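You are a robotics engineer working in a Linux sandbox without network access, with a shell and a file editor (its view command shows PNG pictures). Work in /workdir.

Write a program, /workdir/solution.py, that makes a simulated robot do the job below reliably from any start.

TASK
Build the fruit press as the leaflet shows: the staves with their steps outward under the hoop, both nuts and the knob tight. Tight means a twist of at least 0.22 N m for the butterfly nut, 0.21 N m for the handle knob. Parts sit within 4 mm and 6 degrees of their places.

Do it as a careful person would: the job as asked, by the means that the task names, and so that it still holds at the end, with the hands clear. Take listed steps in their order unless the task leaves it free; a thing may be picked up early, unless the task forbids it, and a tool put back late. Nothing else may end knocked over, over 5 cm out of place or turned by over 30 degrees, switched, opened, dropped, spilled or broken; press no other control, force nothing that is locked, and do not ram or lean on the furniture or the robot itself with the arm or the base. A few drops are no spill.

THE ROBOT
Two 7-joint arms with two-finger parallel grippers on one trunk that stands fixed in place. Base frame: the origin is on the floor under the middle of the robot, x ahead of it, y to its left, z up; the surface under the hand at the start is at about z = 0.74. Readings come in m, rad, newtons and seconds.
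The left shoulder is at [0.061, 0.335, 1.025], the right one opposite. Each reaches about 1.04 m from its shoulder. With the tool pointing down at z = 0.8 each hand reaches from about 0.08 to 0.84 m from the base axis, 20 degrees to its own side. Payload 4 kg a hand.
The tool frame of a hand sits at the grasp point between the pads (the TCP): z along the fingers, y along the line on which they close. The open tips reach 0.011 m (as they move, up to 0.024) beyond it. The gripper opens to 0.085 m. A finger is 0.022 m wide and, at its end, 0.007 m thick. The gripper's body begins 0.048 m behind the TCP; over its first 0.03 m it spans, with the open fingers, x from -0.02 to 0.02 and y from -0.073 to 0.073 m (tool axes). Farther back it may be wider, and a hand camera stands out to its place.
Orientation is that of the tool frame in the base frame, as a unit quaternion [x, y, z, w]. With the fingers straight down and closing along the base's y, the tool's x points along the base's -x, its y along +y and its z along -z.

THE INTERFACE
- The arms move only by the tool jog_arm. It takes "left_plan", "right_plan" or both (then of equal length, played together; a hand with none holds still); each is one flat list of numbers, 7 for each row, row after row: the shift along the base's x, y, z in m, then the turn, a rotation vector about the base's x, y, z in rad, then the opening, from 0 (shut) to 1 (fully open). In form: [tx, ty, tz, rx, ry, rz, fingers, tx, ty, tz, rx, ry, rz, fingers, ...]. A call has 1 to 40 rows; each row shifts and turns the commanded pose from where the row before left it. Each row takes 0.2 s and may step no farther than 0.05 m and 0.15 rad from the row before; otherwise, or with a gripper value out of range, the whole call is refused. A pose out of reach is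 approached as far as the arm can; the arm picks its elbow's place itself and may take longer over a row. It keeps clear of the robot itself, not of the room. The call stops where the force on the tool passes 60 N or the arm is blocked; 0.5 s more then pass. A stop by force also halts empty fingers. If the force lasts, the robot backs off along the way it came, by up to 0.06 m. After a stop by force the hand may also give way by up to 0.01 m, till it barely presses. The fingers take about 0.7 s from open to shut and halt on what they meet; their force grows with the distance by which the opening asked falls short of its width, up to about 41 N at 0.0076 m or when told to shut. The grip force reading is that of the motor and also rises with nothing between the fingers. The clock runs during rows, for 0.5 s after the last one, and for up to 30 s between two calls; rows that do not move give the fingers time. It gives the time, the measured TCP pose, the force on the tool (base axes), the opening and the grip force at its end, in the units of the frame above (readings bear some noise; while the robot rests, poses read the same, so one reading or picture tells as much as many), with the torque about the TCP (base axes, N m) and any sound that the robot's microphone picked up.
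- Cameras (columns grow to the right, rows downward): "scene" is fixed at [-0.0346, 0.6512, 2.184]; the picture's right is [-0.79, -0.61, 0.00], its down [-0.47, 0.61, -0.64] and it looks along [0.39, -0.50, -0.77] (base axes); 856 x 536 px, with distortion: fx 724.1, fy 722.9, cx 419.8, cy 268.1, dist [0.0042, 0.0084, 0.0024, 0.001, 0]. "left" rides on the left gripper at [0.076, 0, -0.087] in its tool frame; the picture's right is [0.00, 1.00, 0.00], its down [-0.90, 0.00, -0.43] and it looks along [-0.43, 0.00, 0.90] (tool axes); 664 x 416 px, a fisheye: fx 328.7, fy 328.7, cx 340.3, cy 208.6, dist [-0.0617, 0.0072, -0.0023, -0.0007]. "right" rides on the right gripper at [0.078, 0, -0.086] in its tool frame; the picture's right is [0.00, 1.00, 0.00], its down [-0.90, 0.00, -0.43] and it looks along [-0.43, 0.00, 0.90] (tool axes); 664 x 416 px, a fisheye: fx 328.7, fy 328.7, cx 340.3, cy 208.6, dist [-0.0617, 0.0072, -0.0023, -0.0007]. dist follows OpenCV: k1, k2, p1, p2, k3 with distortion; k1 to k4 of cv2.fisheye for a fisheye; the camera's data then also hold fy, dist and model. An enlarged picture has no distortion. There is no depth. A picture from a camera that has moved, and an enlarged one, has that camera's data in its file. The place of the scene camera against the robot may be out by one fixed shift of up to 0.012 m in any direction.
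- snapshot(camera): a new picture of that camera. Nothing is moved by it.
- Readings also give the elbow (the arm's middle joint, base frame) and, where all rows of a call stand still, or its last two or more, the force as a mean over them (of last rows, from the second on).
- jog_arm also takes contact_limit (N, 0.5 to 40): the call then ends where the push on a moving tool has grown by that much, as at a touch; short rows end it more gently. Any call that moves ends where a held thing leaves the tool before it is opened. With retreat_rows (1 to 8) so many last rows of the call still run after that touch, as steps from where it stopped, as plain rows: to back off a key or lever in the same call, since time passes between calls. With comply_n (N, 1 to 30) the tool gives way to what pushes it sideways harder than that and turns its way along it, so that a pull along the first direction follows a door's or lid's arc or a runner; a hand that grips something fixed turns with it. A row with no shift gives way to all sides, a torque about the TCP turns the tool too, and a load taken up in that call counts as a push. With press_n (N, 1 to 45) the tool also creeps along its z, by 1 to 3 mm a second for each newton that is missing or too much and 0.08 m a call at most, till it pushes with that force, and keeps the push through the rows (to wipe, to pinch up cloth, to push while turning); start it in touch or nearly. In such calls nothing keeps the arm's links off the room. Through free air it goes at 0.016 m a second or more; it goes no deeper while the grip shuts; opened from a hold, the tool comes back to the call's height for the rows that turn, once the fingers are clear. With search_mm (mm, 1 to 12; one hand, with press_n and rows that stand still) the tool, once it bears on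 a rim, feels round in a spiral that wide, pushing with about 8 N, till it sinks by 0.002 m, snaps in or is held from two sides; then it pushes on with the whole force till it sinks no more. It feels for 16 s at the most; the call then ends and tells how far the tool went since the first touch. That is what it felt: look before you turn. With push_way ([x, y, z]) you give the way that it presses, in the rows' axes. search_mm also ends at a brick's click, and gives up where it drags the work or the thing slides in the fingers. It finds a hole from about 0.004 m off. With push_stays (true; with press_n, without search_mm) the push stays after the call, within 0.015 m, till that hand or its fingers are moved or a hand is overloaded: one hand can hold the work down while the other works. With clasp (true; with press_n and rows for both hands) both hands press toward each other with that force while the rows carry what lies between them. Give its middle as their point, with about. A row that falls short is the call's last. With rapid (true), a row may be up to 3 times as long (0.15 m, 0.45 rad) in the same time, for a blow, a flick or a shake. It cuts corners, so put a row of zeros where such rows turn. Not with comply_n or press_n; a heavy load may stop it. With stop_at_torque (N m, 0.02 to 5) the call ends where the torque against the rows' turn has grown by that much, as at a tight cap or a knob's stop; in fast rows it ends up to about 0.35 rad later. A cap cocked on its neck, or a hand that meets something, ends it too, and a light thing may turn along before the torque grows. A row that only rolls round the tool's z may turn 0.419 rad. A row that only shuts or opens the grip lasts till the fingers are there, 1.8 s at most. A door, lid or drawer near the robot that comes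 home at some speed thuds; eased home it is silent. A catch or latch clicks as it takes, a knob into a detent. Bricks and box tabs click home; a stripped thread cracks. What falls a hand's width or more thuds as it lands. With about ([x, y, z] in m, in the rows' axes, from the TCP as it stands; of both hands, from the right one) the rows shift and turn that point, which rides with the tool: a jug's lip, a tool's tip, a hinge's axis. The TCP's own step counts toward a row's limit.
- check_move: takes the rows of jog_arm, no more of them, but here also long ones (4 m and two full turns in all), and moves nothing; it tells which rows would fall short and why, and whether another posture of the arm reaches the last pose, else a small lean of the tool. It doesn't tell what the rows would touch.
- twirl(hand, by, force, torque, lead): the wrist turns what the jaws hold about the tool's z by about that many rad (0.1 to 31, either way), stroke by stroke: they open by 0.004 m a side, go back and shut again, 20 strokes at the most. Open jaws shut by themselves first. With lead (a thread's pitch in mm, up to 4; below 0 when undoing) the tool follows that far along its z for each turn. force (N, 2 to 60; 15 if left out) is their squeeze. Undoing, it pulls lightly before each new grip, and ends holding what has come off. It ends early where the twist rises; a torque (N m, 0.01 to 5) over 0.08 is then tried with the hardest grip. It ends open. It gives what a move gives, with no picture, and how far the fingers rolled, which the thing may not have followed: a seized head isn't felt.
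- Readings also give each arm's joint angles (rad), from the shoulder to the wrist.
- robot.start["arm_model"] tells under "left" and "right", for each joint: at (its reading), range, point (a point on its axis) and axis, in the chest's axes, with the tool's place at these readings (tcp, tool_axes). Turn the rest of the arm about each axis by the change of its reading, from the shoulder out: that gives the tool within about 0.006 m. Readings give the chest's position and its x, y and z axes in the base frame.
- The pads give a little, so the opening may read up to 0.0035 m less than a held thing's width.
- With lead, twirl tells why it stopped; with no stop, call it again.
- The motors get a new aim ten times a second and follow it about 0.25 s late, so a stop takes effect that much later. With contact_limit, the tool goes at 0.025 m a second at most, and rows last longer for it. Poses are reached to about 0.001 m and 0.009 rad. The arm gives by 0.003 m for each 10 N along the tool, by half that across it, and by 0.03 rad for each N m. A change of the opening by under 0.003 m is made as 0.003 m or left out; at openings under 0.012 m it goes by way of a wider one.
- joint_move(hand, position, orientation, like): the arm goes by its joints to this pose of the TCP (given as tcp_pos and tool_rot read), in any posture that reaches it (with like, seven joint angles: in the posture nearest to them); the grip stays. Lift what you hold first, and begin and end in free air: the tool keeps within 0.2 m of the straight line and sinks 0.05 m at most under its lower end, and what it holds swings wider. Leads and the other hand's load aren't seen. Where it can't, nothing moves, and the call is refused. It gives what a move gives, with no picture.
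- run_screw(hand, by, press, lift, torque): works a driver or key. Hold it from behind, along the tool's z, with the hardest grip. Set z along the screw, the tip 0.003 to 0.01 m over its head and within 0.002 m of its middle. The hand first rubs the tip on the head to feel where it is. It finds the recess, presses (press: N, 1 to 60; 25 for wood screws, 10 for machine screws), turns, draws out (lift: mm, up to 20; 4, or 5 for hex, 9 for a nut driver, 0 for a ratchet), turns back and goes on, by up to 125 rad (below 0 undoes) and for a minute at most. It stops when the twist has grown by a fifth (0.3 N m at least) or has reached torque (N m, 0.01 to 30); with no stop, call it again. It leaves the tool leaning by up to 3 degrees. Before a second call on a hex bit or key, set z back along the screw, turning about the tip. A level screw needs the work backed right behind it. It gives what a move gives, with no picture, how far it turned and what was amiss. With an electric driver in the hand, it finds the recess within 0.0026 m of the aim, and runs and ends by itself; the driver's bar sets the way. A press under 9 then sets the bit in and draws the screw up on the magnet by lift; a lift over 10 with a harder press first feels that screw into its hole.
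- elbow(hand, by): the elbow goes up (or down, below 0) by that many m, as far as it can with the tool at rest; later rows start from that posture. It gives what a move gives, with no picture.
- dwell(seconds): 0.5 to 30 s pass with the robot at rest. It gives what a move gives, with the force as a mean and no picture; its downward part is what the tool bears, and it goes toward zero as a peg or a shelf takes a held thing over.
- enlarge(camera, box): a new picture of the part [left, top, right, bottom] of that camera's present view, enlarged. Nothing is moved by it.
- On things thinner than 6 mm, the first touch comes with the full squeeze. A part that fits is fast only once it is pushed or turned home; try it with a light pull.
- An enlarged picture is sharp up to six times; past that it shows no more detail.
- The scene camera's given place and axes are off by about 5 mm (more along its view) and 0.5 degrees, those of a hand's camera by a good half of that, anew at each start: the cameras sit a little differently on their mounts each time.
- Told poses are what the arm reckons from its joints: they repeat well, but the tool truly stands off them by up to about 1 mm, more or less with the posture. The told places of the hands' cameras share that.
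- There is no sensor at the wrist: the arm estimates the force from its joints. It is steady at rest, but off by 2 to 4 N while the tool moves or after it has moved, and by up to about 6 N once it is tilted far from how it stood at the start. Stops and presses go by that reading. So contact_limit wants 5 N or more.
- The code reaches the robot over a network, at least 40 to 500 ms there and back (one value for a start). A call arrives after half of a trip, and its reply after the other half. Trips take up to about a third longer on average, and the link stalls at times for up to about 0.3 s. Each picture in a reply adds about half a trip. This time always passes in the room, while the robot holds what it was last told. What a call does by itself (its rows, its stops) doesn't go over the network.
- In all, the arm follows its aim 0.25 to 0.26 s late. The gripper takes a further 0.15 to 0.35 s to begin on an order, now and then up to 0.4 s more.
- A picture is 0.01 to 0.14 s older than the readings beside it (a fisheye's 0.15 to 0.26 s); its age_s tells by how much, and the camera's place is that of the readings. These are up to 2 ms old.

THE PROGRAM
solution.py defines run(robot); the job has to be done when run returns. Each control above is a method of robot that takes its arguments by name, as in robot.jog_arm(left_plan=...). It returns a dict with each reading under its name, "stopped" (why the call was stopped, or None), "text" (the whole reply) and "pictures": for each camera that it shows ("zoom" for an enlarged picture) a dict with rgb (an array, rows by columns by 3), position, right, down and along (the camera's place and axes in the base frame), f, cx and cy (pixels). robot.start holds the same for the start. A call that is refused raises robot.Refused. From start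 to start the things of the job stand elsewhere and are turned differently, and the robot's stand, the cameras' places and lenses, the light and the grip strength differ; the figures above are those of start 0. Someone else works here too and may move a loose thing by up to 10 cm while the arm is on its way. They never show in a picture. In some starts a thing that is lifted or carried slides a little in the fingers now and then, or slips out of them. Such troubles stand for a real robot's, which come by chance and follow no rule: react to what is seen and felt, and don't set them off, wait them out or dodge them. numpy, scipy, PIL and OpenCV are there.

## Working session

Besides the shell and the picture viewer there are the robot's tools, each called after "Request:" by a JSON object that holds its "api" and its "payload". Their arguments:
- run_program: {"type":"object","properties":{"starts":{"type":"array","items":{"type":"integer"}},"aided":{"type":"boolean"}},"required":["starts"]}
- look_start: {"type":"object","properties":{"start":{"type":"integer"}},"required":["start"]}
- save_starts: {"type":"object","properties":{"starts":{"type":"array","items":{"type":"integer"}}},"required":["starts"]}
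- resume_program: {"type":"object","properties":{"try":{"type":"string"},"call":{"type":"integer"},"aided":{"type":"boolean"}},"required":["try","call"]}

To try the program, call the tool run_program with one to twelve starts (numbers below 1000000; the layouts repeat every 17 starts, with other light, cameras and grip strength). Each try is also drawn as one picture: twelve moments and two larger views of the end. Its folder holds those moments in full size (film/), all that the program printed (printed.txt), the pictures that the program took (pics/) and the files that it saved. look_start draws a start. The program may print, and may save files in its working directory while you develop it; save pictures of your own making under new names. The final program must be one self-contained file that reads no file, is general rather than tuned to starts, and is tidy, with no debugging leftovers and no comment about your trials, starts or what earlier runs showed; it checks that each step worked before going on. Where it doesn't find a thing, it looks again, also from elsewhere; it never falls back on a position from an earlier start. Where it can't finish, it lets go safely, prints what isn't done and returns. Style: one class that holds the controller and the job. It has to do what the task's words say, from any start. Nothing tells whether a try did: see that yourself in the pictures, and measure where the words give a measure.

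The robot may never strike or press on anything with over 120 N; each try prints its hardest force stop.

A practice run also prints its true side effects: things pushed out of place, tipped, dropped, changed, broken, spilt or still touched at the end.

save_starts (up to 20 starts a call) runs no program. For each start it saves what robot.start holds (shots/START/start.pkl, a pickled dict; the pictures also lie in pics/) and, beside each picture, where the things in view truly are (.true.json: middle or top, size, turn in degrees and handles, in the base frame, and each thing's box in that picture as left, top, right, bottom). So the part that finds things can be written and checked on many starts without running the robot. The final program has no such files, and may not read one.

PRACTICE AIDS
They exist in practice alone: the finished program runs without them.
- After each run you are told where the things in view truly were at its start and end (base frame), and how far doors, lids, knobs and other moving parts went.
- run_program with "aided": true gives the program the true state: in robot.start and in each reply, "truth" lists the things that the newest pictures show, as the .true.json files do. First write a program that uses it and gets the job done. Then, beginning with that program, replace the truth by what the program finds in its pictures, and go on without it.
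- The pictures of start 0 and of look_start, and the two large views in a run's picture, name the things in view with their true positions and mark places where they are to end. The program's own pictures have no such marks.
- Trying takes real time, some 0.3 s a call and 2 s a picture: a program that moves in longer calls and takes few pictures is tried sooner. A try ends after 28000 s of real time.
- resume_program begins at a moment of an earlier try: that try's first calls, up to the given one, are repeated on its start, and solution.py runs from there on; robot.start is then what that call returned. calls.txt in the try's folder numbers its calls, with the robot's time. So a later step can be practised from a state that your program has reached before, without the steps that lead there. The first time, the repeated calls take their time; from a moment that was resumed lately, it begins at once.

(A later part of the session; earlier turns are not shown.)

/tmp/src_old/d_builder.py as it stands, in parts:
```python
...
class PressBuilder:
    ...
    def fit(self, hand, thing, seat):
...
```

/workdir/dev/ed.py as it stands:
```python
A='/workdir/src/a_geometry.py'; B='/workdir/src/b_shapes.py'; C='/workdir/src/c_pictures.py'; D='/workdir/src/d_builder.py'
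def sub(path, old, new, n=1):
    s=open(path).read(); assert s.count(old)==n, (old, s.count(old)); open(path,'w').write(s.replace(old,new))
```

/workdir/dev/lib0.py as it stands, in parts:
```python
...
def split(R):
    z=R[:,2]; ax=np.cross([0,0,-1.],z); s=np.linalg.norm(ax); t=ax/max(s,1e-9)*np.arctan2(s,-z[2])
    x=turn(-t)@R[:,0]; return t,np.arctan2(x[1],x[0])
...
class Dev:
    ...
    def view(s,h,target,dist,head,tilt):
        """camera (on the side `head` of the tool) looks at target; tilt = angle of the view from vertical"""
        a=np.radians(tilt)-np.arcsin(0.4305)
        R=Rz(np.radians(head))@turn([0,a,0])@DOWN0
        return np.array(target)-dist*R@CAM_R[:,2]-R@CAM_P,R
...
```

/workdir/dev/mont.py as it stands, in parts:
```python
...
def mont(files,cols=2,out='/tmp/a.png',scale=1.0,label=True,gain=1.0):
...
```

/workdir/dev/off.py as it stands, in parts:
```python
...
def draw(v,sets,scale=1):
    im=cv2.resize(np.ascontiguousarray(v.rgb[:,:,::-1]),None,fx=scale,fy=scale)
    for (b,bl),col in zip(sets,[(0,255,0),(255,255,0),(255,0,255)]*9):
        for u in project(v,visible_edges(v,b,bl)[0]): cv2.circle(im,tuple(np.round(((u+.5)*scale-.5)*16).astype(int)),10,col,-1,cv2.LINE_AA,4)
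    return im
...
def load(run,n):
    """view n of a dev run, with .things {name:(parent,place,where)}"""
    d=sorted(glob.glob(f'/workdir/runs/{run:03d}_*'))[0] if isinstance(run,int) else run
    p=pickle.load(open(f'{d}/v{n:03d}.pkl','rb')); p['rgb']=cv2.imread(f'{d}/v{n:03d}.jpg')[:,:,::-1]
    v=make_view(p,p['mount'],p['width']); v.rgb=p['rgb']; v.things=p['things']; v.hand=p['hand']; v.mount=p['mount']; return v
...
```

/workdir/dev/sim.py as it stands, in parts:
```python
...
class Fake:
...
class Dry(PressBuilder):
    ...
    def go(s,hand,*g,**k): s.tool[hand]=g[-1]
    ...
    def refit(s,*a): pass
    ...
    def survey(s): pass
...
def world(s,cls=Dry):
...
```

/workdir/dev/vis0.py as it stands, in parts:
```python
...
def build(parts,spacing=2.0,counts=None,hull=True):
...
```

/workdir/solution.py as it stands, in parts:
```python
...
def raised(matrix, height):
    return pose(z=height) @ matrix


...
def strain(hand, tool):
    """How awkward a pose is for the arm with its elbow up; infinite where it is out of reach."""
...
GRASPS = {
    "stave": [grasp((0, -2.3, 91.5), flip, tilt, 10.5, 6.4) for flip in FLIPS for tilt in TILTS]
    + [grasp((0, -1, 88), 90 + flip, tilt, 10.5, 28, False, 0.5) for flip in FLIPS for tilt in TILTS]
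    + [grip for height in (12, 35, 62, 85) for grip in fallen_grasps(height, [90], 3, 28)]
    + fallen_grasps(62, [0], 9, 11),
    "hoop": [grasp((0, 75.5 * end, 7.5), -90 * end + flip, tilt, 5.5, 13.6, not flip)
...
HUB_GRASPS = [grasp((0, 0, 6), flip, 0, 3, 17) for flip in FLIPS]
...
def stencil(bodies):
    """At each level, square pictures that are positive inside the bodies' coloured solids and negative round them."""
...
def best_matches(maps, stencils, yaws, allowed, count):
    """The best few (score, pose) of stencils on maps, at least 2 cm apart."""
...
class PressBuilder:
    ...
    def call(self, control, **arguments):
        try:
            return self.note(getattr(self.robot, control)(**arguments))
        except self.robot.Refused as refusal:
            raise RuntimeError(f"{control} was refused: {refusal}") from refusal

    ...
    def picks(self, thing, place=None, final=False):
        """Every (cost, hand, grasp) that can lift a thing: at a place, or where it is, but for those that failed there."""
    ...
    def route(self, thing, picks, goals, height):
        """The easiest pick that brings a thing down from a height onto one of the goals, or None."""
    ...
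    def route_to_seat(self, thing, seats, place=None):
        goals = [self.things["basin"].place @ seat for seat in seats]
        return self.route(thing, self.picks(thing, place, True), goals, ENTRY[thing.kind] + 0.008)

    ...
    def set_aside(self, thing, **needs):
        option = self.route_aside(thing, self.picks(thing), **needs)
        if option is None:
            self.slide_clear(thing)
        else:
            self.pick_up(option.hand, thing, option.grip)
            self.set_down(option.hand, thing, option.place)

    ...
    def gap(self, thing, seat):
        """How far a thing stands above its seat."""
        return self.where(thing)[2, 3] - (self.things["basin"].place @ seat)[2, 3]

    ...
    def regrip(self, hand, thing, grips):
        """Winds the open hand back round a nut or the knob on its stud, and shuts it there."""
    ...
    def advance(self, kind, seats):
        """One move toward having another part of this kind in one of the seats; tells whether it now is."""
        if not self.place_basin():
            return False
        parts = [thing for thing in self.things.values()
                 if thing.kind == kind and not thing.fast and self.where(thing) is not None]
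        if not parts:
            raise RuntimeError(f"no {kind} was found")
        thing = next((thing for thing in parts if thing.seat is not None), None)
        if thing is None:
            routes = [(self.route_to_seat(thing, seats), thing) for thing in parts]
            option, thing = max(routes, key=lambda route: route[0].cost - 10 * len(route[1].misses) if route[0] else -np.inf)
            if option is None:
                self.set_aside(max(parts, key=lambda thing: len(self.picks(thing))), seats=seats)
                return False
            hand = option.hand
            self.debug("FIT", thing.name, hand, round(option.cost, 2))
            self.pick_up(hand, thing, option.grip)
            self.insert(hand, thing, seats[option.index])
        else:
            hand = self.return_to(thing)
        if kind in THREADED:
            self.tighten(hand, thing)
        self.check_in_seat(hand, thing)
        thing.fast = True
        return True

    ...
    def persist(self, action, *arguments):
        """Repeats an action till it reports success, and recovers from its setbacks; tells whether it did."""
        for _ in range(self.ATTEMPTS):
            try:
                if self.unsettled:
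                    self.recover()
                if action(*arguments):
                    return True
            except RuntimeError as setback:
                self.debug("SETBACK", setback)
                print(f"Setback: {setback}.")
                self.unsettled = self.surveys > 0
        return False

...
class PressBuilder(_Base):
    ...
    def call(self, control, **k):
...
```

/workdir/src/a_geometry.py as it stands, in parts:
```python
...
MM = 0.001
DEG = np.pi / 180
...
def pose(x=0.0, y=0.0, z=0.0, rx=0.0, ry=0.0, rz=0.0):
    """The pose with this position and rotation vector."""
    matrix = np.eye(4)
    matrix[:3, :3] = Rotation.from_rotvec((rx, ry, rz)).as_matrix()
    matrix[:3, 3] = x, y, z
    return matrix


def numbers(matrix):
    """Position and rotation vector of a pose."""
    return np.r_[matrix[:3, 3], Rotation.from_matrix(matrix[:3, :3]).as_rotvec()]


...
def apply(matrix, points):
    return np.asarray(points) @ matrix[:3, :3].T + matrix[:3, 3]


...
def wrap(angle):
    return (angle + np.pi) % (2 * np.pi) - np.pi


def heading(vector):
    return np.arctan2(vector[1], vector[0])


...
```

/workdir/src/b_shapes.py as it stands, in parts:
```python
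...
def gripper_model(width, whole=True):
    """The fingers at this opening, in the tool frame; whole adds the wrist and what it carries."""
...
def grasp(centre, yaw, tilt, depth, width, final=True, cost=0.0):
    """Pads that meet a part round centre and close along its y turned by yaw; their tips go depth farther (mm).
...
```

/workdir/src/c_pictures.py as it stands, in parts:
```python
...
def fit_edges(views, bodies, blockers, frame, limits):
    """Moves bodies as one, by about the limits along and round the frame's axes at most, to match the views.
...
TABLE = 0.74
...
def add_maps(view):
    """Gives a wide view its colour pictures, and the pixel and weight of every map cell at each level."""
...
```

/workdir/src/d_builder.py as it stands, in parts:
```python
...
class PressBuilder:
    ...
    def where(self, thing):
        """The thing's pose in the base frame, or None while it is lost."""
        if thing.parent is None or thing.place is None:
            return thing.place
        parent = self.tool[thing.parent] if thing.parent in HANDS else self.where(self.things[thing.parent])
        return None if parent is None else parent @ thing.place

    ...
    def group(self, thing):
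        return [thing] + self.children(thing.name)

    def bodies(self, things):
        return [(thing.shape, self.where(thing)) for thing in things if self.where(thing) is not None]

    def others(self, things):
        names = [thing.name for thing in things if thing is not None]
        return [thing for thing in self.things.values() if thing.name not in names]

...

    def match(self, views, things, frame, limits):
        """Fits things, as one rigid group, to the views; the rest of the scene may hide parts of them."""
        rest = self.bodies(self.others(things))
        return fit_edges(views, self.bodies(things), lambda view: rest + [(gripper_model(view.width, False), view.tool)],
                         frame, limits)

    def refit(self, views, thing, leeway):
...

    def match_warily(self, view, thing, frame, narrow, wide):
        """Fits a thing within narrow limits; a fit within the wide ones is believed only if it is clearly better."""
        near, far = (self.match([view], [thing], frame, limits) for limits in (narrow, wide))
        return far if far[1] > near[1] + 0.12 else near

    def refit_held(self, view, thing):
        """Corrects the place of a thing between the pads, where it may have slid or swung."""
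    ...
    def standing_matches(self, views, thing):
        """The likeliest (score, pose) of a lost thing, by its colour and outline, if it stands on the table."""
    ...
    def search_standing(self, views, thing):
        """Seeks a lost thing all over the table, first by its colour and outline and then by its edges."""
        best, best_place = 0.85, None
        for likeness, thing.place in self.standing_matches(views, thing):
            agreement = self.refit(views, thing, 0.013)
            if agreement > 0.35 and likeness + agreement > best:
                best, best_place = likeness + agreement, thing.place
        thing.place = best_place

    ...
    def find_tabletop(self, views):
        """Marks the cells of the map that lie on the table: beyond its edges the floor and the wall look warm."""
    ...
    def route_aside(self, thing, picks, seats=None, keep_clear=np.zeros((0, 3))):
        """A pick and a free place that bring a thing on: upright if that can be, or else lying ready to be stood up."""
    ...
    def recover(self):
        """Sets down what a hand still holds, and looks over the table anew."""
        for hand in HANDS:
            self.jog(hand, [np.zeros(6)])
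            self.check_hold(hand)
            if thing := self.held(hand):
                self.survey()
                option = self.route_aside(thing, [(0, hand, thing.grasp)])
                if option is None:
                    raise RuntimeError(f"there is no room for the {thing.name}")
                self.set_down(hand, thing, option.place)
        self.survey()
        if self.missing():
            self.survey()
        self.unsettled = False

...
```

View /tmp/a.png

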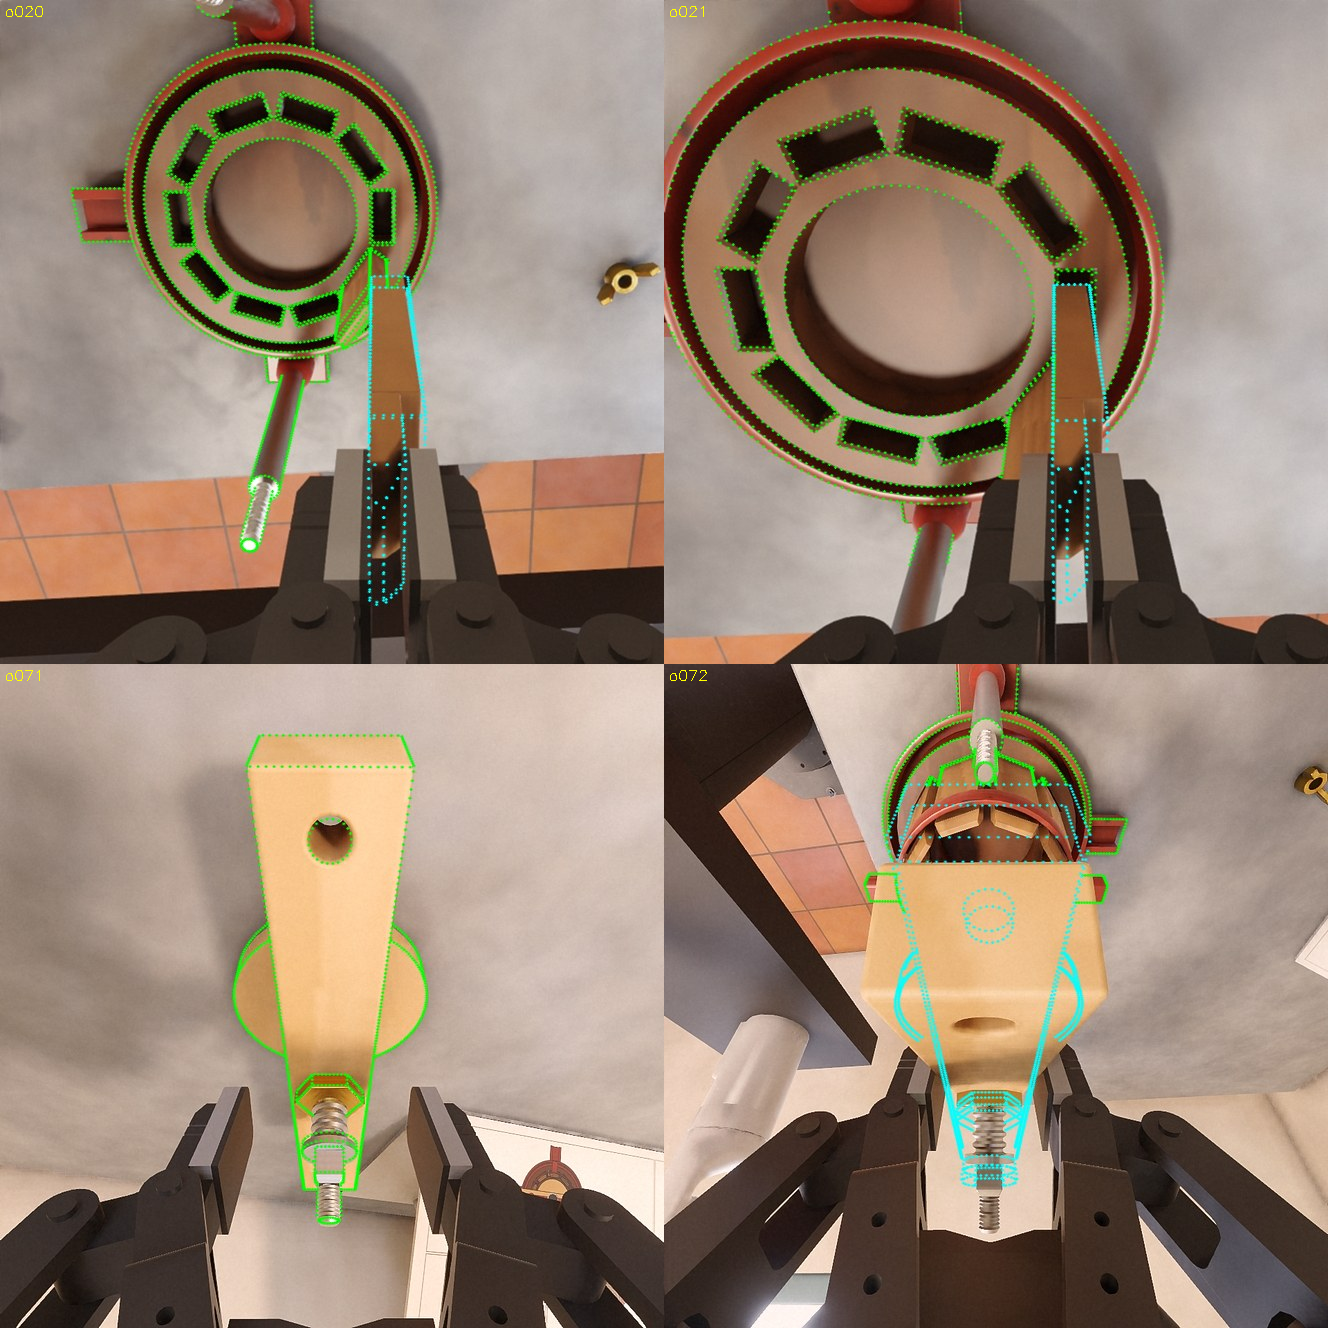

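```bash
cd /workdir/dev; cat > t2.py <<'E'
from sim import *
import glob
class T(PressBuilder):
    def debug(s,*a): pass
def new_refit(self, view, thing):
    """hypotheses"""
    pads = view.tool @ pose(z=0.014)
    turn = 1 / max(thing.shape.radius, 0.02)
    wide=(0.004, 0.0006, 0.007, 0.012, 0.007 * turn, 0.015)
    narrow=(0.001, 0.0006, 0.001, 0.012, 0.001 * turn, 0.015)
    start=thing.place; out=[]
    for slide in (0,0.008):
        for swing in np.arange(-0.5,0.51,0.1):
            thing.place=pose(z=0.014+slide,ry=swing)@pose(z=-0.014)@start
            m,ag=self.match([view],[thing],pads,wide)
            thing.place=inv(view.tool)@m@self.where(thing)
            out.append((ag,thing.place))
    thing.place=start
    return max(out,key=lambda o:o[0])
for d in sys.argv[1:]:
    for f in sorted(glob.glob(d+'/v*.pkl')):
        p=pickle.load(open(f,'rb'))
        if p.get('model')=='fisheye': continue
        held=[n for n,t in p['things'].items() if t[0]==p['hand']]
        if not held or held[0]=='basin': continue
        n=int(f[-7:-4]); v=load(d,n); b=T(Fake())
        for k,t in v.things.items(): b.things[k].parent,b.things[k].place=t[:2]
        b.tool[v.hand]=v.tool; th=b.things[held[0]]; st=th.place
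        ag=b.refit_held(v,th); old=th.place; th.place=st
        if ag>0.66: continue
        t0=time.time(); a2,p2=new_refit(b,v,th); P=pose(z=.014)
        f_=lambda q: np.round(numbers(inv(P)@q@inv(st)@P)[[0,2,4]]*1000,1)
        print(d[-11:],n,held[0],f'old {ag:.2f}',f_(old),f'new {a2:.2f}',f_(p2),round(time.time()-t0,1), '<<<' if a2>ag+0.1 else '',flush=True)
E
(python3 t2.py ../runs/040_start{52,56,63,64,65,66} > /tmp/t2a.txt & python3 t2.py ../runs/040_start{67,68,69,70,71,72} > /tmp/t2b.txt; wait); cat /tmp/t2a.txt /tmp/t2b.txt | wc -l; grep -h "<<<" /tmp/t2a.txt /tmp/t2b.txt; awk '{print $(NF)}' /tmp/t2a.txt | sort | uniq -c | sort -rn | head -3;  cat /tmp/t2a.txt /tmp/t2b.txt | grep -E "old 0.[0-4]"
```

```text
98
040_start52 40 stave 4 old 0.59 [-0.   0.  -0.7] new 0.71 [-1.1  1.9 14.4] 1.4 <<<
040_start52 65 stave 7 old 0.53 [-0.1 -0.  -2. ] new 0.71 [-2.3  2.6  8.1] 1.4 <<<
040_start56 20 stave 10 old 0.48 [ 0.5  0.7 34. ] new 0.67 [-0.5 11.   7.1] 1.3 <<<
040_start56 21 stave 10 old 0.54 [0.1 0.  1.6] new 0.69 [  0.4  10.4 -40. ] 1.3 <<<
040_start56 28 stave 10 old 0.35 [-0.1  0.  -1.5] new 0.79 [ -0.9   9.4 -41.7] 1.4 <<<
040_start56 38 stave 4 old 0.56 [-0.   0.   0.5] new 0.70 [-0.9  2.7  2.9] 1.3 <<<
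040_start64 63 stave 4 old 0.57 [-0.1  0.  -2. ] new 0.68 [-1.   0.5 -1.7] 1.3 <<<
040_start64 64 stave 4 old 0.57 [-0.1 -0.  -1.2] new 0.68 [-0.5 -0.2 -2.5] 1.2 <<<
040_start65 69 stave 5 old 0.58 [-0.1 -0.  -0.2] new 0.72 [-1.5  5.2  5.3] 1.3 <<<
040_start66 35 stave 5 old 0.58 [-0.1  0.  -0.7] new 0.74 [-1.1  1.1  8.9] 1.4 <<<
040_start67 50 stave 4 old 0.52 [-0.1 -0.  -1.8] new 0.63 [  -0.3   -1.6 -471.8] 1.3 <<<
040_start67 72 beam old 0.23 [ 0.   0.  -0.1] new 0.65 [ -2.9   1.  299.2] 1.7 <<<
040_start67 79 beam old 0.08 [0. 0. 0.] new 0.77 [ -3.    1.  299.4] 2.0 <<<
040_start69 25 stave 1 old 0.62 [0.1 0.1 1.6] new 0.75 [  -0.7    6.6 -412.3] 1.5 <<<
040_start69 40 stave 4 old 0.40 [-0.1 -0.  -1.2] new 0.61 [ -1.1   8.8 -26.9] 1.2 <<<
040_start69 46 stave 5 old 0.63 [0.5 0.9 2.2] new 0.76 [-1.7  5.  13.9] 1.3 <<<
040_start69 55 stave 9 old 0.58 [0.  0.  0.8] new 0.70 [-0.9  1.7  8.6] 1.3 <<<
040_start69 60 stave 8 old 0.62 [0.  0.  0.9] new 0.74 [-0.6  1.4  4. ] 1.1 <<<
040_start69 70 stave 6 old 0.60 [-0.2 -0.  -3.4] new 0.71 [-0.6  0.2 -3.2] 1.4 <<<
040_start69 71 stave 6 old 0.65 [-0.1 -0.  -0.8] new 0.78 [  -0.     0.5 -101.2] 1.4 <<<
040_start71 35 stave 5 old 0.51 [-0.1 -0.  -1.4] new 0.68 [   0.3    0.6 -475.8] 1.3 <<<
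040_start71 61 stave 8 old 0.59 [-0.2 -0.  -2.4] new 0.72 [-1.1  1.4  2.3] 1.2 <<<
040_start71 67 stave 1 old 0.50 [-0.1 -0.   0.1] new 0.72 [-3.3  5.6 19.9] 0.8 <<<
     10 <<<
      9 1.4
      9 1.3
040_start56 20 stave 10 old 0.48 [ 0.5  0.7 34. ] new 0.67 [-0.5 11.   7.1] 1.3 <<<
040_start56 28 stave 10 old 0.35 [-0.1  0.  -1.5] new 0.79 [ -0.9   9.4 -41.7] 1.4 <<<
040_start67 72 beam old 0.23 [ 0.   0.  -0.1] new 0.65 [ -2.9   1.  299.2] 1.7 <<<
040_start67 79 beam old 0.08 [0. 0. 0.] new 0.77 [ -3.    1.  299.4] 2.0 <<<
040_start69 40 stave 4 old 0.40 [-0.1 -0.  -1.2] new 0.61 [ -1.1   8.8 -26.9] 1.2 <<<
```

```bash
cd /workdir/dev; python3 - <<'E'
from ed import *
sub(D, '''    def match(self, views, things, frame, limits):
        """Fits things, as one rigid group, to the views; the rest of the scene may hide parts of them."""
        rest = self.bodies(self.others(things))
        return fit_edges(views, self.bodies(things), lambda view: rest + [(gripper_model(view.width, False), view.tool)],
                         frame, limits)
''', '''    def match(self, views, things, frame, limits, leap=np.eye(4)):
        """Fits things, as one rigid group and after a first leap, to the views; the rest may hide parts of them."""
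        rest = self.bodies(self.others(things))
        motion, agreement = fit_edges(views, [(shape, leap @ place) for shape, place in self.bodies(things)],
                                      lambda view: rest + [(gripper_model(view.width, False), view.tool)],
                                      frame, limits)
        return motion @ leap, agreement
''')
sub(D, '''    def match_warily(self, view, thing, frame, narrow, wide):
        """Fits a thing within narrow limits; a fit within the wide ones is believed only if it is clearly better."""
        near, far = (self.match([view], [thing], frame, limits) for limits in (narrow, wide))
        return far if far[1] > near[1] + 0.12 else near
''', '''    def match_warily(self, view, thing, frame, narrow, wide, leaps=()):
        """Fits a thing within narrow limits; a fit within the wide ones is believed only if it is clearly better.

        Where the narrow fit fails outright, the wide one is also begun from each of the leaps.
        """
        near = self.match([view], [thing], frame, narrow)
        leaps = [np.eye(4), *leaps] if near[1] < 0.35 else [np.eye(4)]
        far = max((self.match([view], [thing], frame, wide, leap) for leap in leaps), key=lambda fit: fit[1])
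        return far if far[1] > near[1] + 0.12 else near
''')
sub(D, '''        turn = 1 / max(thing.shape.radius, 0.02)
        motion, agreement = self.match_warily(view, thing, view.tool @ pose(z=0.014),
                                              (0.001, 0.0006, 0.001, 0.012, 0.001 * turn, 0.015),
                                              (0.004, 0.0006, 0.007, 0.012, 0.007 * turn, 0.015))
''', '''        pads, turn = view.tool @ pose(z=0.014), 1 / max(thing.shape.radius, 0.02)
        middle = apply(self.where(thing), thing.shape.middle)
        leaps = [pose(z=-0.009)] + [pads @ pose(ry=swing) @ inv(pads) for swing in np.linspace(-0.55, 0.55, 12)]
        sags = [leap for leap in leaps if apply(leap, middle)[2] < middle[2] - 0.5 * MM]
        motion, agreement = self.match_warily(view, thing, pads, (0.001, 0.0006, 0.001, 0.012, 0.001 * turn, 0.015),
                                              (0.004, 0.0006, 0.007, 0.012, 0.007 * turn, 0.015), sags)
''')
sub(D, '''                option = self.route_aside(thing, [(0, hand, thing.grasp)])
''', '''                option = self.route_aside(thing, [(0, hand, Record(place=inv(thing.place), width=thing.grasp.width))])
''')
E
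cat > t2.py <<'E'
from sim import *
import glob
class T(PressBuilder):
    def debug(s,*a): pass
for d in sys.argv[1:]:
    for f in sorted(glob.glob(d+'/v*.pkl')):
        p=pickle.load(open(f,'rb'))
        if p.get('model')=='fisheye': continue
        held=[n for n,t in p['things'].items() if t[0]==p['hand']]
        if not held or held[0]=='basin': continue
        n=int(f[-7:-4]); v=load(d,n); b=T(Fake())
        for k,t in v.things.items(): b.things[k].parent,b.things[k].place=t[:2]
        b.tool[v.hand]=v.tool; th=b.things[held[0]]; st=th.place
        ag=b.refit_held(v,th); P=pose(z=.014)
        x=numbers(inv(P)@th.place@inv(st)@P)[[0,2,4]]*1000
        if ag<0.5 or abs(x[0])>2 or abs(x[1])>2 or abs(x[2])*th.shape.radius>2.5: print(d[-11:],n,held[0],f'{ag:.2f}',np.round(x,1),flush=True)
E
(python3 t2.py ../runs/040_start* > /tmp/t2a.txt & python3 t2.py ../runs/036_start* > /tmp/t2b.txt; wait); cat /tmp/t2a.txt /tmp/t2b.txt
```

```text
040_start56 20 stave 10 0.68 [-0.7 11.4  7.9]
040_start56 28 stave 10 0.35 [-0.1  0.  -1.5]
040_start56 39 stave 4 0.76 [ 0.2  2.3 -6.4]
040_start56 44 stave 9 0.64 [  0.4   2.2 -12.7]
040_start65 87 stave 4 0.92 [ 1.1  3.3 36. ]
040_start67 72 beam 0.69 [ -3.1   0.9 296.6]
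040_start67 79 beam 0.77 [ -3.1   0.9 296.7]
040_start69 40 stave 4 0.40 [-0.1 -0.  -1.2]
036_start53 54 stave 4 0.78 [ 0.5  3.1 -2. ]
036_start57 40 stave 7 0.43 [-0.1 -0.  -0.6]
036_start60 25 stave 7 0.45 [-0.1  0.  -1.1]
```

```bash
cd /workdir/dev; python3 - <<'E'
from ed import *
sub(D, "if near[1] < 0.35 else", "if near[1] < 0.38 else")
E
grep -n -E "SURVEY|^    v(6|7|12|13|18|19|24|25) " ../runs/040_start64/log.txt | cut -c1-100 | head; cat > t3.py <<'E'
from sim import *
class T(PressBuilder):
    def debug(s,*a): pass
d='../runs/040_start64'
ims=[]
for rng in (range(7,13),range(13,19),range(19,25)):
    views=[add_maps(load(d,n)) for n in rng]
    b=T(Fake()); last=load(d,25)
    for k,t in last.things.items(): b.things[k].parent,b.things[k].place=t[:2]
    b.find_tabletop(views); th=b.things['rack 2']; th.place=None
    for lk,th.place in b.standing_matches(views,th):
        p0=numbers(th.place)[[0,1,5]]; ag=b.refit(views,th,0.013); p1=numbers(th.place)[[0,1,5]]; ag2=b.refit(views,th,0.004)
        print(round(lk,2),np.round(p0,3).tolist(),round(ag,2),np.round(p1,3).tolist(),round(ag2,2))
    th.place=pose(0.75,0.246,TABLE,rz=88*DEG); print('true',b.refit(views,th,0.004),numbers(th.place)[[0,1,5]].round(3).tolist())
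    if len(ims)<6:
      for v in views[:3] if views[0].hand=='left' else views[3:]: ims.append(draw(v,[(b.bodies(b.group(th)),b.bodies(b.others(b.group(th))))]))
    th.place=None
mont(ims,2)
E
python3 t3.py
```

```text
15:SURVEY edge 0.424 {'leaflet': [0.84, 0.065, 0.129], 'basin': [0.654, 0.016, 0.133], 'beam': [0.78
29:SURVEY edge 0.424 {'leaflet': [0.84, 0.065, 0.129], 'basin': [0.654, 0.016, 0.136], 'beam': [0.78
44:SURVEY edge 0.424 {'leaflet': [0.84, 0.065, 0.129], 'basin': [0.654, 0.016, 0.134], 'beam': [0.78
253:SURVEY edge 0.424 {'leaflet': [0.84, 0.065, 0.129], 'basin': [0.556, -0.032, 0.027], 'beam': [0.
0.35 [0.77, 0.236, 1.309] 0.54 [0.756, 0.245, 1.442] 0.76
0.32 [0.776, 0.256, 1.745] 0.47 [0.766, 0.246, 1.733] 0.46
0.29 [0.784, 0.188, 1.571] 0.38 [0.773, 0.187, 1.662] 0.4
0.26 [0.782, 0.218, 1.484] 0.36 [0.773, 0.223, 1.476] 0.38
true 0.775 [0.75, 0.246, 1.531]
0.37 [0.77, 0.246, 1.745] 0.52 [0.763, 0.246, 1.671] 0.51
0.29 [0.772, 0.226, 1.745] 0.4 [0.769, 0.228, 1.807] 0.41
0.26 [0.752, 0.236, 1.484] 0.79 [0.75, 0.246, 1.531] 0.83
0.25 [0.79, 0.244, 1.396] 0.39 [0.776, 0.239, 1.418] 0.4
true 0.8 [0.75, 0.246, 1.532]
true 0.925 [0.752, 0.245, 1.53]
numpy/_core/fromnumeric.py:3860: RuntimeWarning: Mean of empty slice.
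  return _methods._mean(a, axis=axis, dtype=dtype,
numpy/_core/_methods.py:136: RuntimeWarning: invalid value encountered in divide
  ret = um.true_divide(
<string>:639: RuntimeWarning: invalid value encountered in cast
```

View /tmp/a.png

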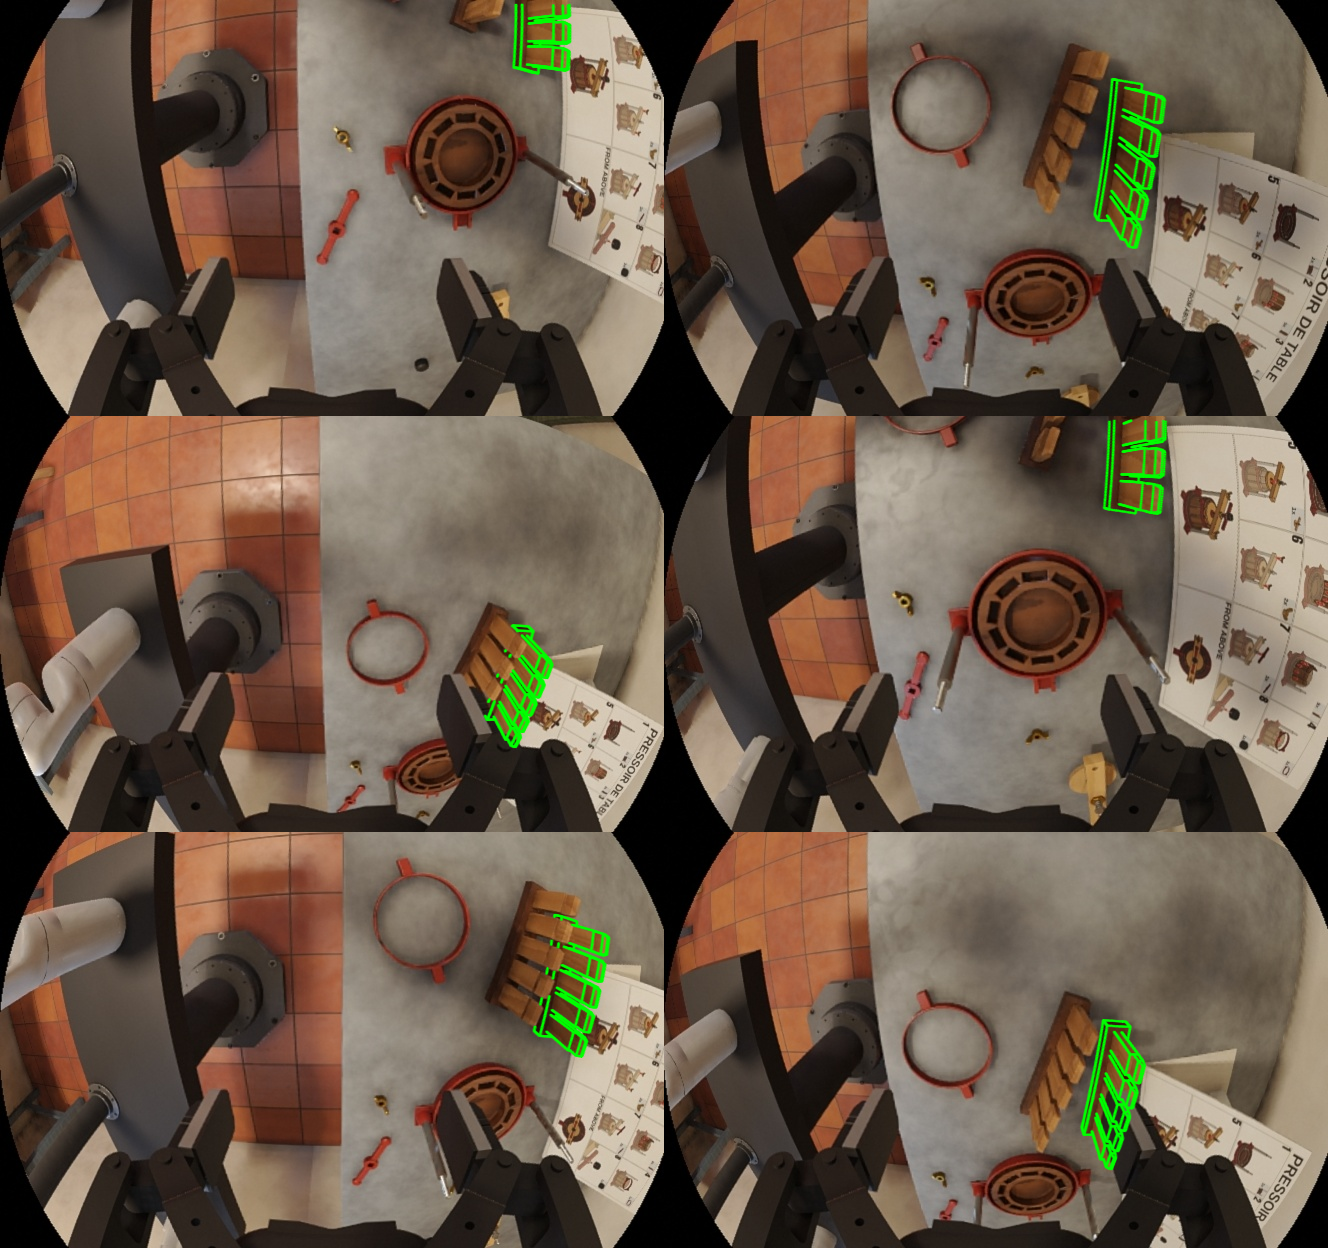

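```bash
cd /workdir/dev; python3 - <<'E'
from ed import *
sub(D, '''            agreement = self.refit(views, thing, 0.013)
            if agreement > 0.35 and''', '''            agreement = self.refit(views, thing, 0.013)
            if 0.3 < agreement < 0.7:
                agreement = self.refit(views, thing, 0.013)
            if agreement > 0.35 and''')
E
cat > t4.py <<'E'
from sim import *
import glob
class T(PressBuilder):
    def debug(s,*a): pass
    def park(s,*a): pass
    def travel(s,*a): pass
    def picture(s,*a): s.n+=1; return load(s.d,s.n)
    def search_anyhow(s,*a): pass
for d in sys.argv[1:]:
    st=int(d.split('start')[-1]); b=T(Fake()); b.d=d; b.n=6
    try:
        if load(d,7).fisheye is None or load(d,6).fisheye is not None: print(d,'skip'); continue
    except Exception: continue
    t0=time.time(); b.survey(); w=world(st%17); out=[]
    for n,t in b.things.items():
        if t.parent is None and t.kind not in('leaflet',):
            if t.place is None: out.append(n+' MISSING'); continue
            if t.kind=='knob': continue
            e=min((norm((t.place-o.place)[:2,3]),abs(wrap(2*(heading(t.place[:3,0])-heading(o.place[:3,0]))))/2) for o in w.things.values() if o.kind==t.kind)
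            if e[0]>0.004 or e[1]>(0.2 if t.kind=='nut' else 0.05): out.append(f'{n} {e[0]*1000:.0f}mm {e[1]:.2f}')
    print(d[-11:],round(time.time()-t0),out,flush=True)
E
(python3 t4.py ../runs/040_start* > /tmp/t2a.txt 2>&1 & python3 t4.py ../runs/036_start* ../runs/03[1-5]_start* > /tmp/t2b.txt 2>&1; wait); cat /tmp/t2a.txt /tmp/t2b.txt
```

```text
040_start52 19 []
040_start56 20 []
040_start63 19 []
040_start64 20 []
040_start65 20 []
040_start66 20 []
040_start67 21 []
040_start68 21 []
040_start69 20 []
040_start70 18 []
040_start71 21 []
040_start72 19 []
036_start51 19 []
036_start53 20 []
036_start54 20 []
036_start55 20 []
numpy/_core/fromnumeric.py:3860: RuntimeWarning: Mean of empty slice.
  return _methods._mean(a, axis=axis, dtype=dtype,
numpy/_core/_methods.py:136: RuntimeWarning: invalid value encountered in divide
  ret = um.true_divide(
<string>:639: RuntimeWarning: invalid value encountered in cast
036_start56 10 ['basin MISSING', 'beam MISSING', 'rack 1 MISSING', 'rack 2 MISSING', 'hoop MISSING', 'handle MISSING', 'nut 1 MISSING', 'nut 2 MISSING', 'knob MISSING']
036_start57 19 []
036_start58 19 []
036_start59 20 []
036_start60 19 []
036_start61 19 []
036_start62 20 []
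031_start12 20 []
031_start14 17 []
031_start16 12 []
/031_start2 12 []
/031_start5 12 []
/031_start7 13 []
../runs/033_start12 skip
```

```bash
cd /workdir; cat > dev/build.sh <<'E'
#!/bin/bash
# build.sh [final | extra.py]
cd /workdir
if [ "$1" = final ]; then cat src/[a-z]_*.py | grep -v "self\.debug(" > solution.py; else cat src/[a-z]_*.py dev/debug.py $1 > solution.py; fi
python3 -m py_compile solution.py && wc -l solution.py
E
dev/build.sh final; awk 'length>120 {print FILENAME":"FNR": "length": "$0}' src/*.py | grep -v self.debug; python3 -m pyflakes solution.py 2>&1 | head; python3 -m pycodestyle --max-line-length=120 solution.py 2>&1 | head -20
```

```text
1658 solution.py
src/b_shapes.py:271: 121: LOOKS = {"leaflet": ("paper", range(-30, 31, 3)), "basin": ("red", range(0, 360, 6)), "beam": ("wood", range(0, 180, 5)),
src/c_pictures.py:64: 121:     return np.pad(inner * ((inner >= strengths[:, :-2]) & (inner > strengths[:, 2:]) & (inner > 0.03)), ((0, 0), (1, 1)))
src/c_pictures.py:263: 121:     """Poses in any attitude whose outlines enclose the colour best, bred from random ones that touch the seed points."""
src/d_builder.py:93: 125:                 self.tool[hand] = pose(*reply[hand + "_tcp_pos"], *Rotation.from_quat(reply[hand + "_tool_rot"]).as_rotvec())
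src/d_builder.py:204: 126:             picture = self.call("enlarge", camera=hand, box=[*corner.tolist(), *(corner + side).tolist()])["pictures"]["zoom"]
src/d_builder.py:279: 124:         return [match for match in best_matches(maps, stencil(members), np.array(yaws) * DEG, allowed, 4) if match[0] > 0.2]
src/d_builder.py:455: 123:         """Every (cost, hand, grasp) that can lift a thing: at a place, or where it is, but for those that failed there."""
src/d_builder.py:475: 121:         options = [Record(cost=cost + 2 * strain(hand, raised(goal @ grip.place, height)), hand=hand, grip=grip, index=k)
src/d_builder.py:494: 121:         rests = [pose(*-apply(attitude, thing.shape.middle)[:2], TABLE - apply(attitude, thing.shape.points)[:, 2].min())
src/d_builder.py:739: 122:             self.go(hand, raised(self.things["basin"].place @ seat, self.gap(thing, seat)) @ inv(thing.place), pace=0.002)
src/d_builder.py:788: 122:             grip = self.regrip(hand, thing, HUB_GRASPS if by_hub else [grip for grip in GRASPS[thing.kind] if grip.final])
src/d_builder.py:841: 125:             option, thing = max(routes, key=lambda route: route[0].cost - 10 * len(route[1].misses) if route[0] else -np.inf)
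python3.13: No module named pyflakes
python3.13: No module named pycodestyle
```

```bash
cd /workdir/dev; cp -r ../src /tmp/src_040; python3 - <<'E'
from ed import *
sub(B, '''LOOKS = {"leaflet": ("paper", range(-30, 31, 3)), "basin": ("red", range(0, 360, 6)), "beam": ("wood", range(0, 180, 5)),
         "rack": ("wood", range(0, 180, 5)), "hoop": ("red", range(0, 180, 6)), "handle": ("red", range(0, 180, 6)),
         "stave": ("wood", range(0, 360, 6)), "nut": ("brass", range(0, 180, 10)), "knob": ("black", (0, 15))}
''', '''LOOKS = {"leaflet": ("paper", range(-30, 31, 3)), "basin": ("red", range(0, 360, 6)),
         "beam": ("wood", range(0, 180, 5)), "rack": ("wood", range(0, 180, 5)), "stave": ("wood", range(0, 360, 6)),
         "hoop": ("red", range(0, 180, 6)), "handle": ("red", range(0, 180, 6)),
         "nut": ("brass", range(0, 180, 10)), "knob": ("black", (0, 15))}
''')
sub(C, '''    return np.pad(inner * ((inner >= strengths[:, :-2]) & (inner > strengths[:, 2:]) & (inner > 0.03)), ((0, 0), (1, 1)))
''', '''    peaks = (inner >= strengths[:, :-2]) & (inner > strengths[:, 2:]) & (inner > 0.03)
    return np.pad(inner * peaks, ((0, 0), (1, 1)))
''')
sub(C, "bred from random ones that touch the seed points.", "bred from random ones that touch the seeds.")
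sub(D, '''                self.tool[hand] = pose(*reply[hand + "_tcp_pos"], *Rotation.from_quat(reply[hand + "_tool_rot"]).as_rotvec())
''', '''                turn = Rotation.from_quat(reply[hand + "_tool_rot"]).as_rotvec()
                self.tool[hand] = pose(*reply[hand + "_tcp_pos"], *turn)
''')
sub(D, '''            picture = self.call("enlarge", camera=hand, box=[*corner.tolist(), *(corner + side).tolist()])["pictures"]["zoom"]
''', '''            picture = self.call("enlarge", camera=hand, box=np.r_[corner, corner + side].tolist())["pictures"]["zoom"]
''')
sub(D, '''        return [match for match in best_matches(maps, stencil(members), np.array(yaws) * DEG, allowed, 4) if match[0] > 0.2]
''', '''        matches = best_matches(maps, stencil(members), np.array(yaws) * DEG, allowed, 4)
        return [(score, place) for score, place in matches if score > 0.2]
''')
sub(D, "that can lift a thing: at a place, or where it is, but for those that failed there.", "that can lift a thing at a place; or where it is, but for those that failed.")
sub(D, '''        options = [Record(cost=cost + 2 * strain(hand, raised(goal @ grip.place, height)), hand=hand, grip=grip, index=k)
                   for''', '''        options = [Record(hand=hand, grip=grip, index=k,
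                          cost=cost + 2 * strain(hand, raised(goal @ grip.place, height)))
                   for''')
sub(D, '''        rests = [pose(*-apply(attitude, thing.shape.middle)[:2], TABLE - apply(attitude, thing.shape.points)[:, 2].min())
                 @ attitude for attitude in attitudes]
''', '''        rests = [pose(*-apply(turn, thing.shape.middle)[:2], TABLE - apply(turn, thing.shape.points)[:, 2].min()) @ turn
                 for turn in attitudes]
''')
sub(D, '''            self.go(hand, raised(self.things["basin"].place @ seat, self.gap(thing, seat)) @ inv(thing.place), pace=0.002)
''', '''            level = raised(self.things["basin"].place @ seat, self.gap(thing, seat))
            self.go(hand, level @ inv(thing.place), pace=0.002)
''')
sub(D, '''            grip = self.regrip(hand, thing, HUB_GRASPS if by_hub else [grip for grip in GRASPS[thing.kind] if grip.final])
''', '''            grips = HUB_GRASPS if by_hub else [grip for grip in GRASPS[thing.kind] if grip.final]
            grip = self.regrip(hand, thing, grips)
''')
sub(D, '''            routes = [(self.route_to_seat(thing, seats), thing) for thing in parts]
            option, thing = max(routes, key=lambda route: route[0].cost - 10 * len(route[1].misses) if route[0] else -np.inf)
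            if option is None:
                self.set_aside(max(parts, key=lambda thing: len(self.picks(thing))), seats=seats)
                return False
''', '''            routes = [(option, part) for part in parts if (option := self.route_to_seat(part, seats))]
            if not routes:
                self.set_aside(max(parts, key=lambda part: len(self.picks(part))), seats=seats)
                return False
            # The most awkward part goes first, while the most seats are still open to it.
            option, thing = max(routes, key=lambda route: route[0].cost - 10 * len(route[1].misses))
''')
sub(D, "except RuntimeError as setback:", "except (RuntimeError, ValueError) as setback:")
E
cd ..; dev/build.sh final; awk 'length>120 {print FILENAME":"FNR": "length}' solution.py; grep -n "debug\|print(\|#" solution.py | grep -v "# ----"; python3 - <<'E'
import ast,re,collections
src=open('/workdir/solution.py').read(); tree=ast.parse(src)
defs=[n.name for n in ast.walk(tree) if isinstance(n,(ast.FunctionDef,))]+[t.id for n in tree.body if isinstance(n,ast.Assign) for T in n.targets for t in ast.walk(T) if isinstance(t,ast.Name)]
for d in set(defs):
    if len(re.findall(r'\b'+d+r'\b',src))<2: print('unused',d)
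E
cd dev; python3 sim.py 0 13 | grep -v built
```

```text
1666 solution.py
423:# A nut runs down its stud by the tips of its wings; round its hub, the pads' edges can drive the wings hard.
431:# The leaflet's steps: what is done, with which kind of part, and every way it may sit, in the basin's frame.
444:# For each part: the height above its seat at which it begins to engage.
447:# For each thing: the colour by which it is sought, and the headings that are tried, in degrees.
1590:            # The most awkward part goes first, while the most seats are still open to it.
1638:                print(f"Setback: {setback}.")
1662:        print(f"Not done: {', '.join(title for title, _, _ in steps)}." if steps else "The press is built.")
unused __init__
0 edge 0.39  [hoop r ->[0.48 0.1 ]] <drag [-0.18  0.08] L0.609 R0.510> sR25 sR25 sR18 sR12 sL sL sL sL sL [stave 10 l ->[0.63 0.31]] sL hR bR6 nR nR hR kR 6.2
13 edge 0.43  [handle r ->[ 0.52 -0.2 ]] [nut 1 r ->[0.49 0.1 ]] <drag [-0.11 -0.05] L0.607 R0.569> sL sL sL sL sL sL sL sL sL sL hL bR6 nR nR hR kR 7.5
```

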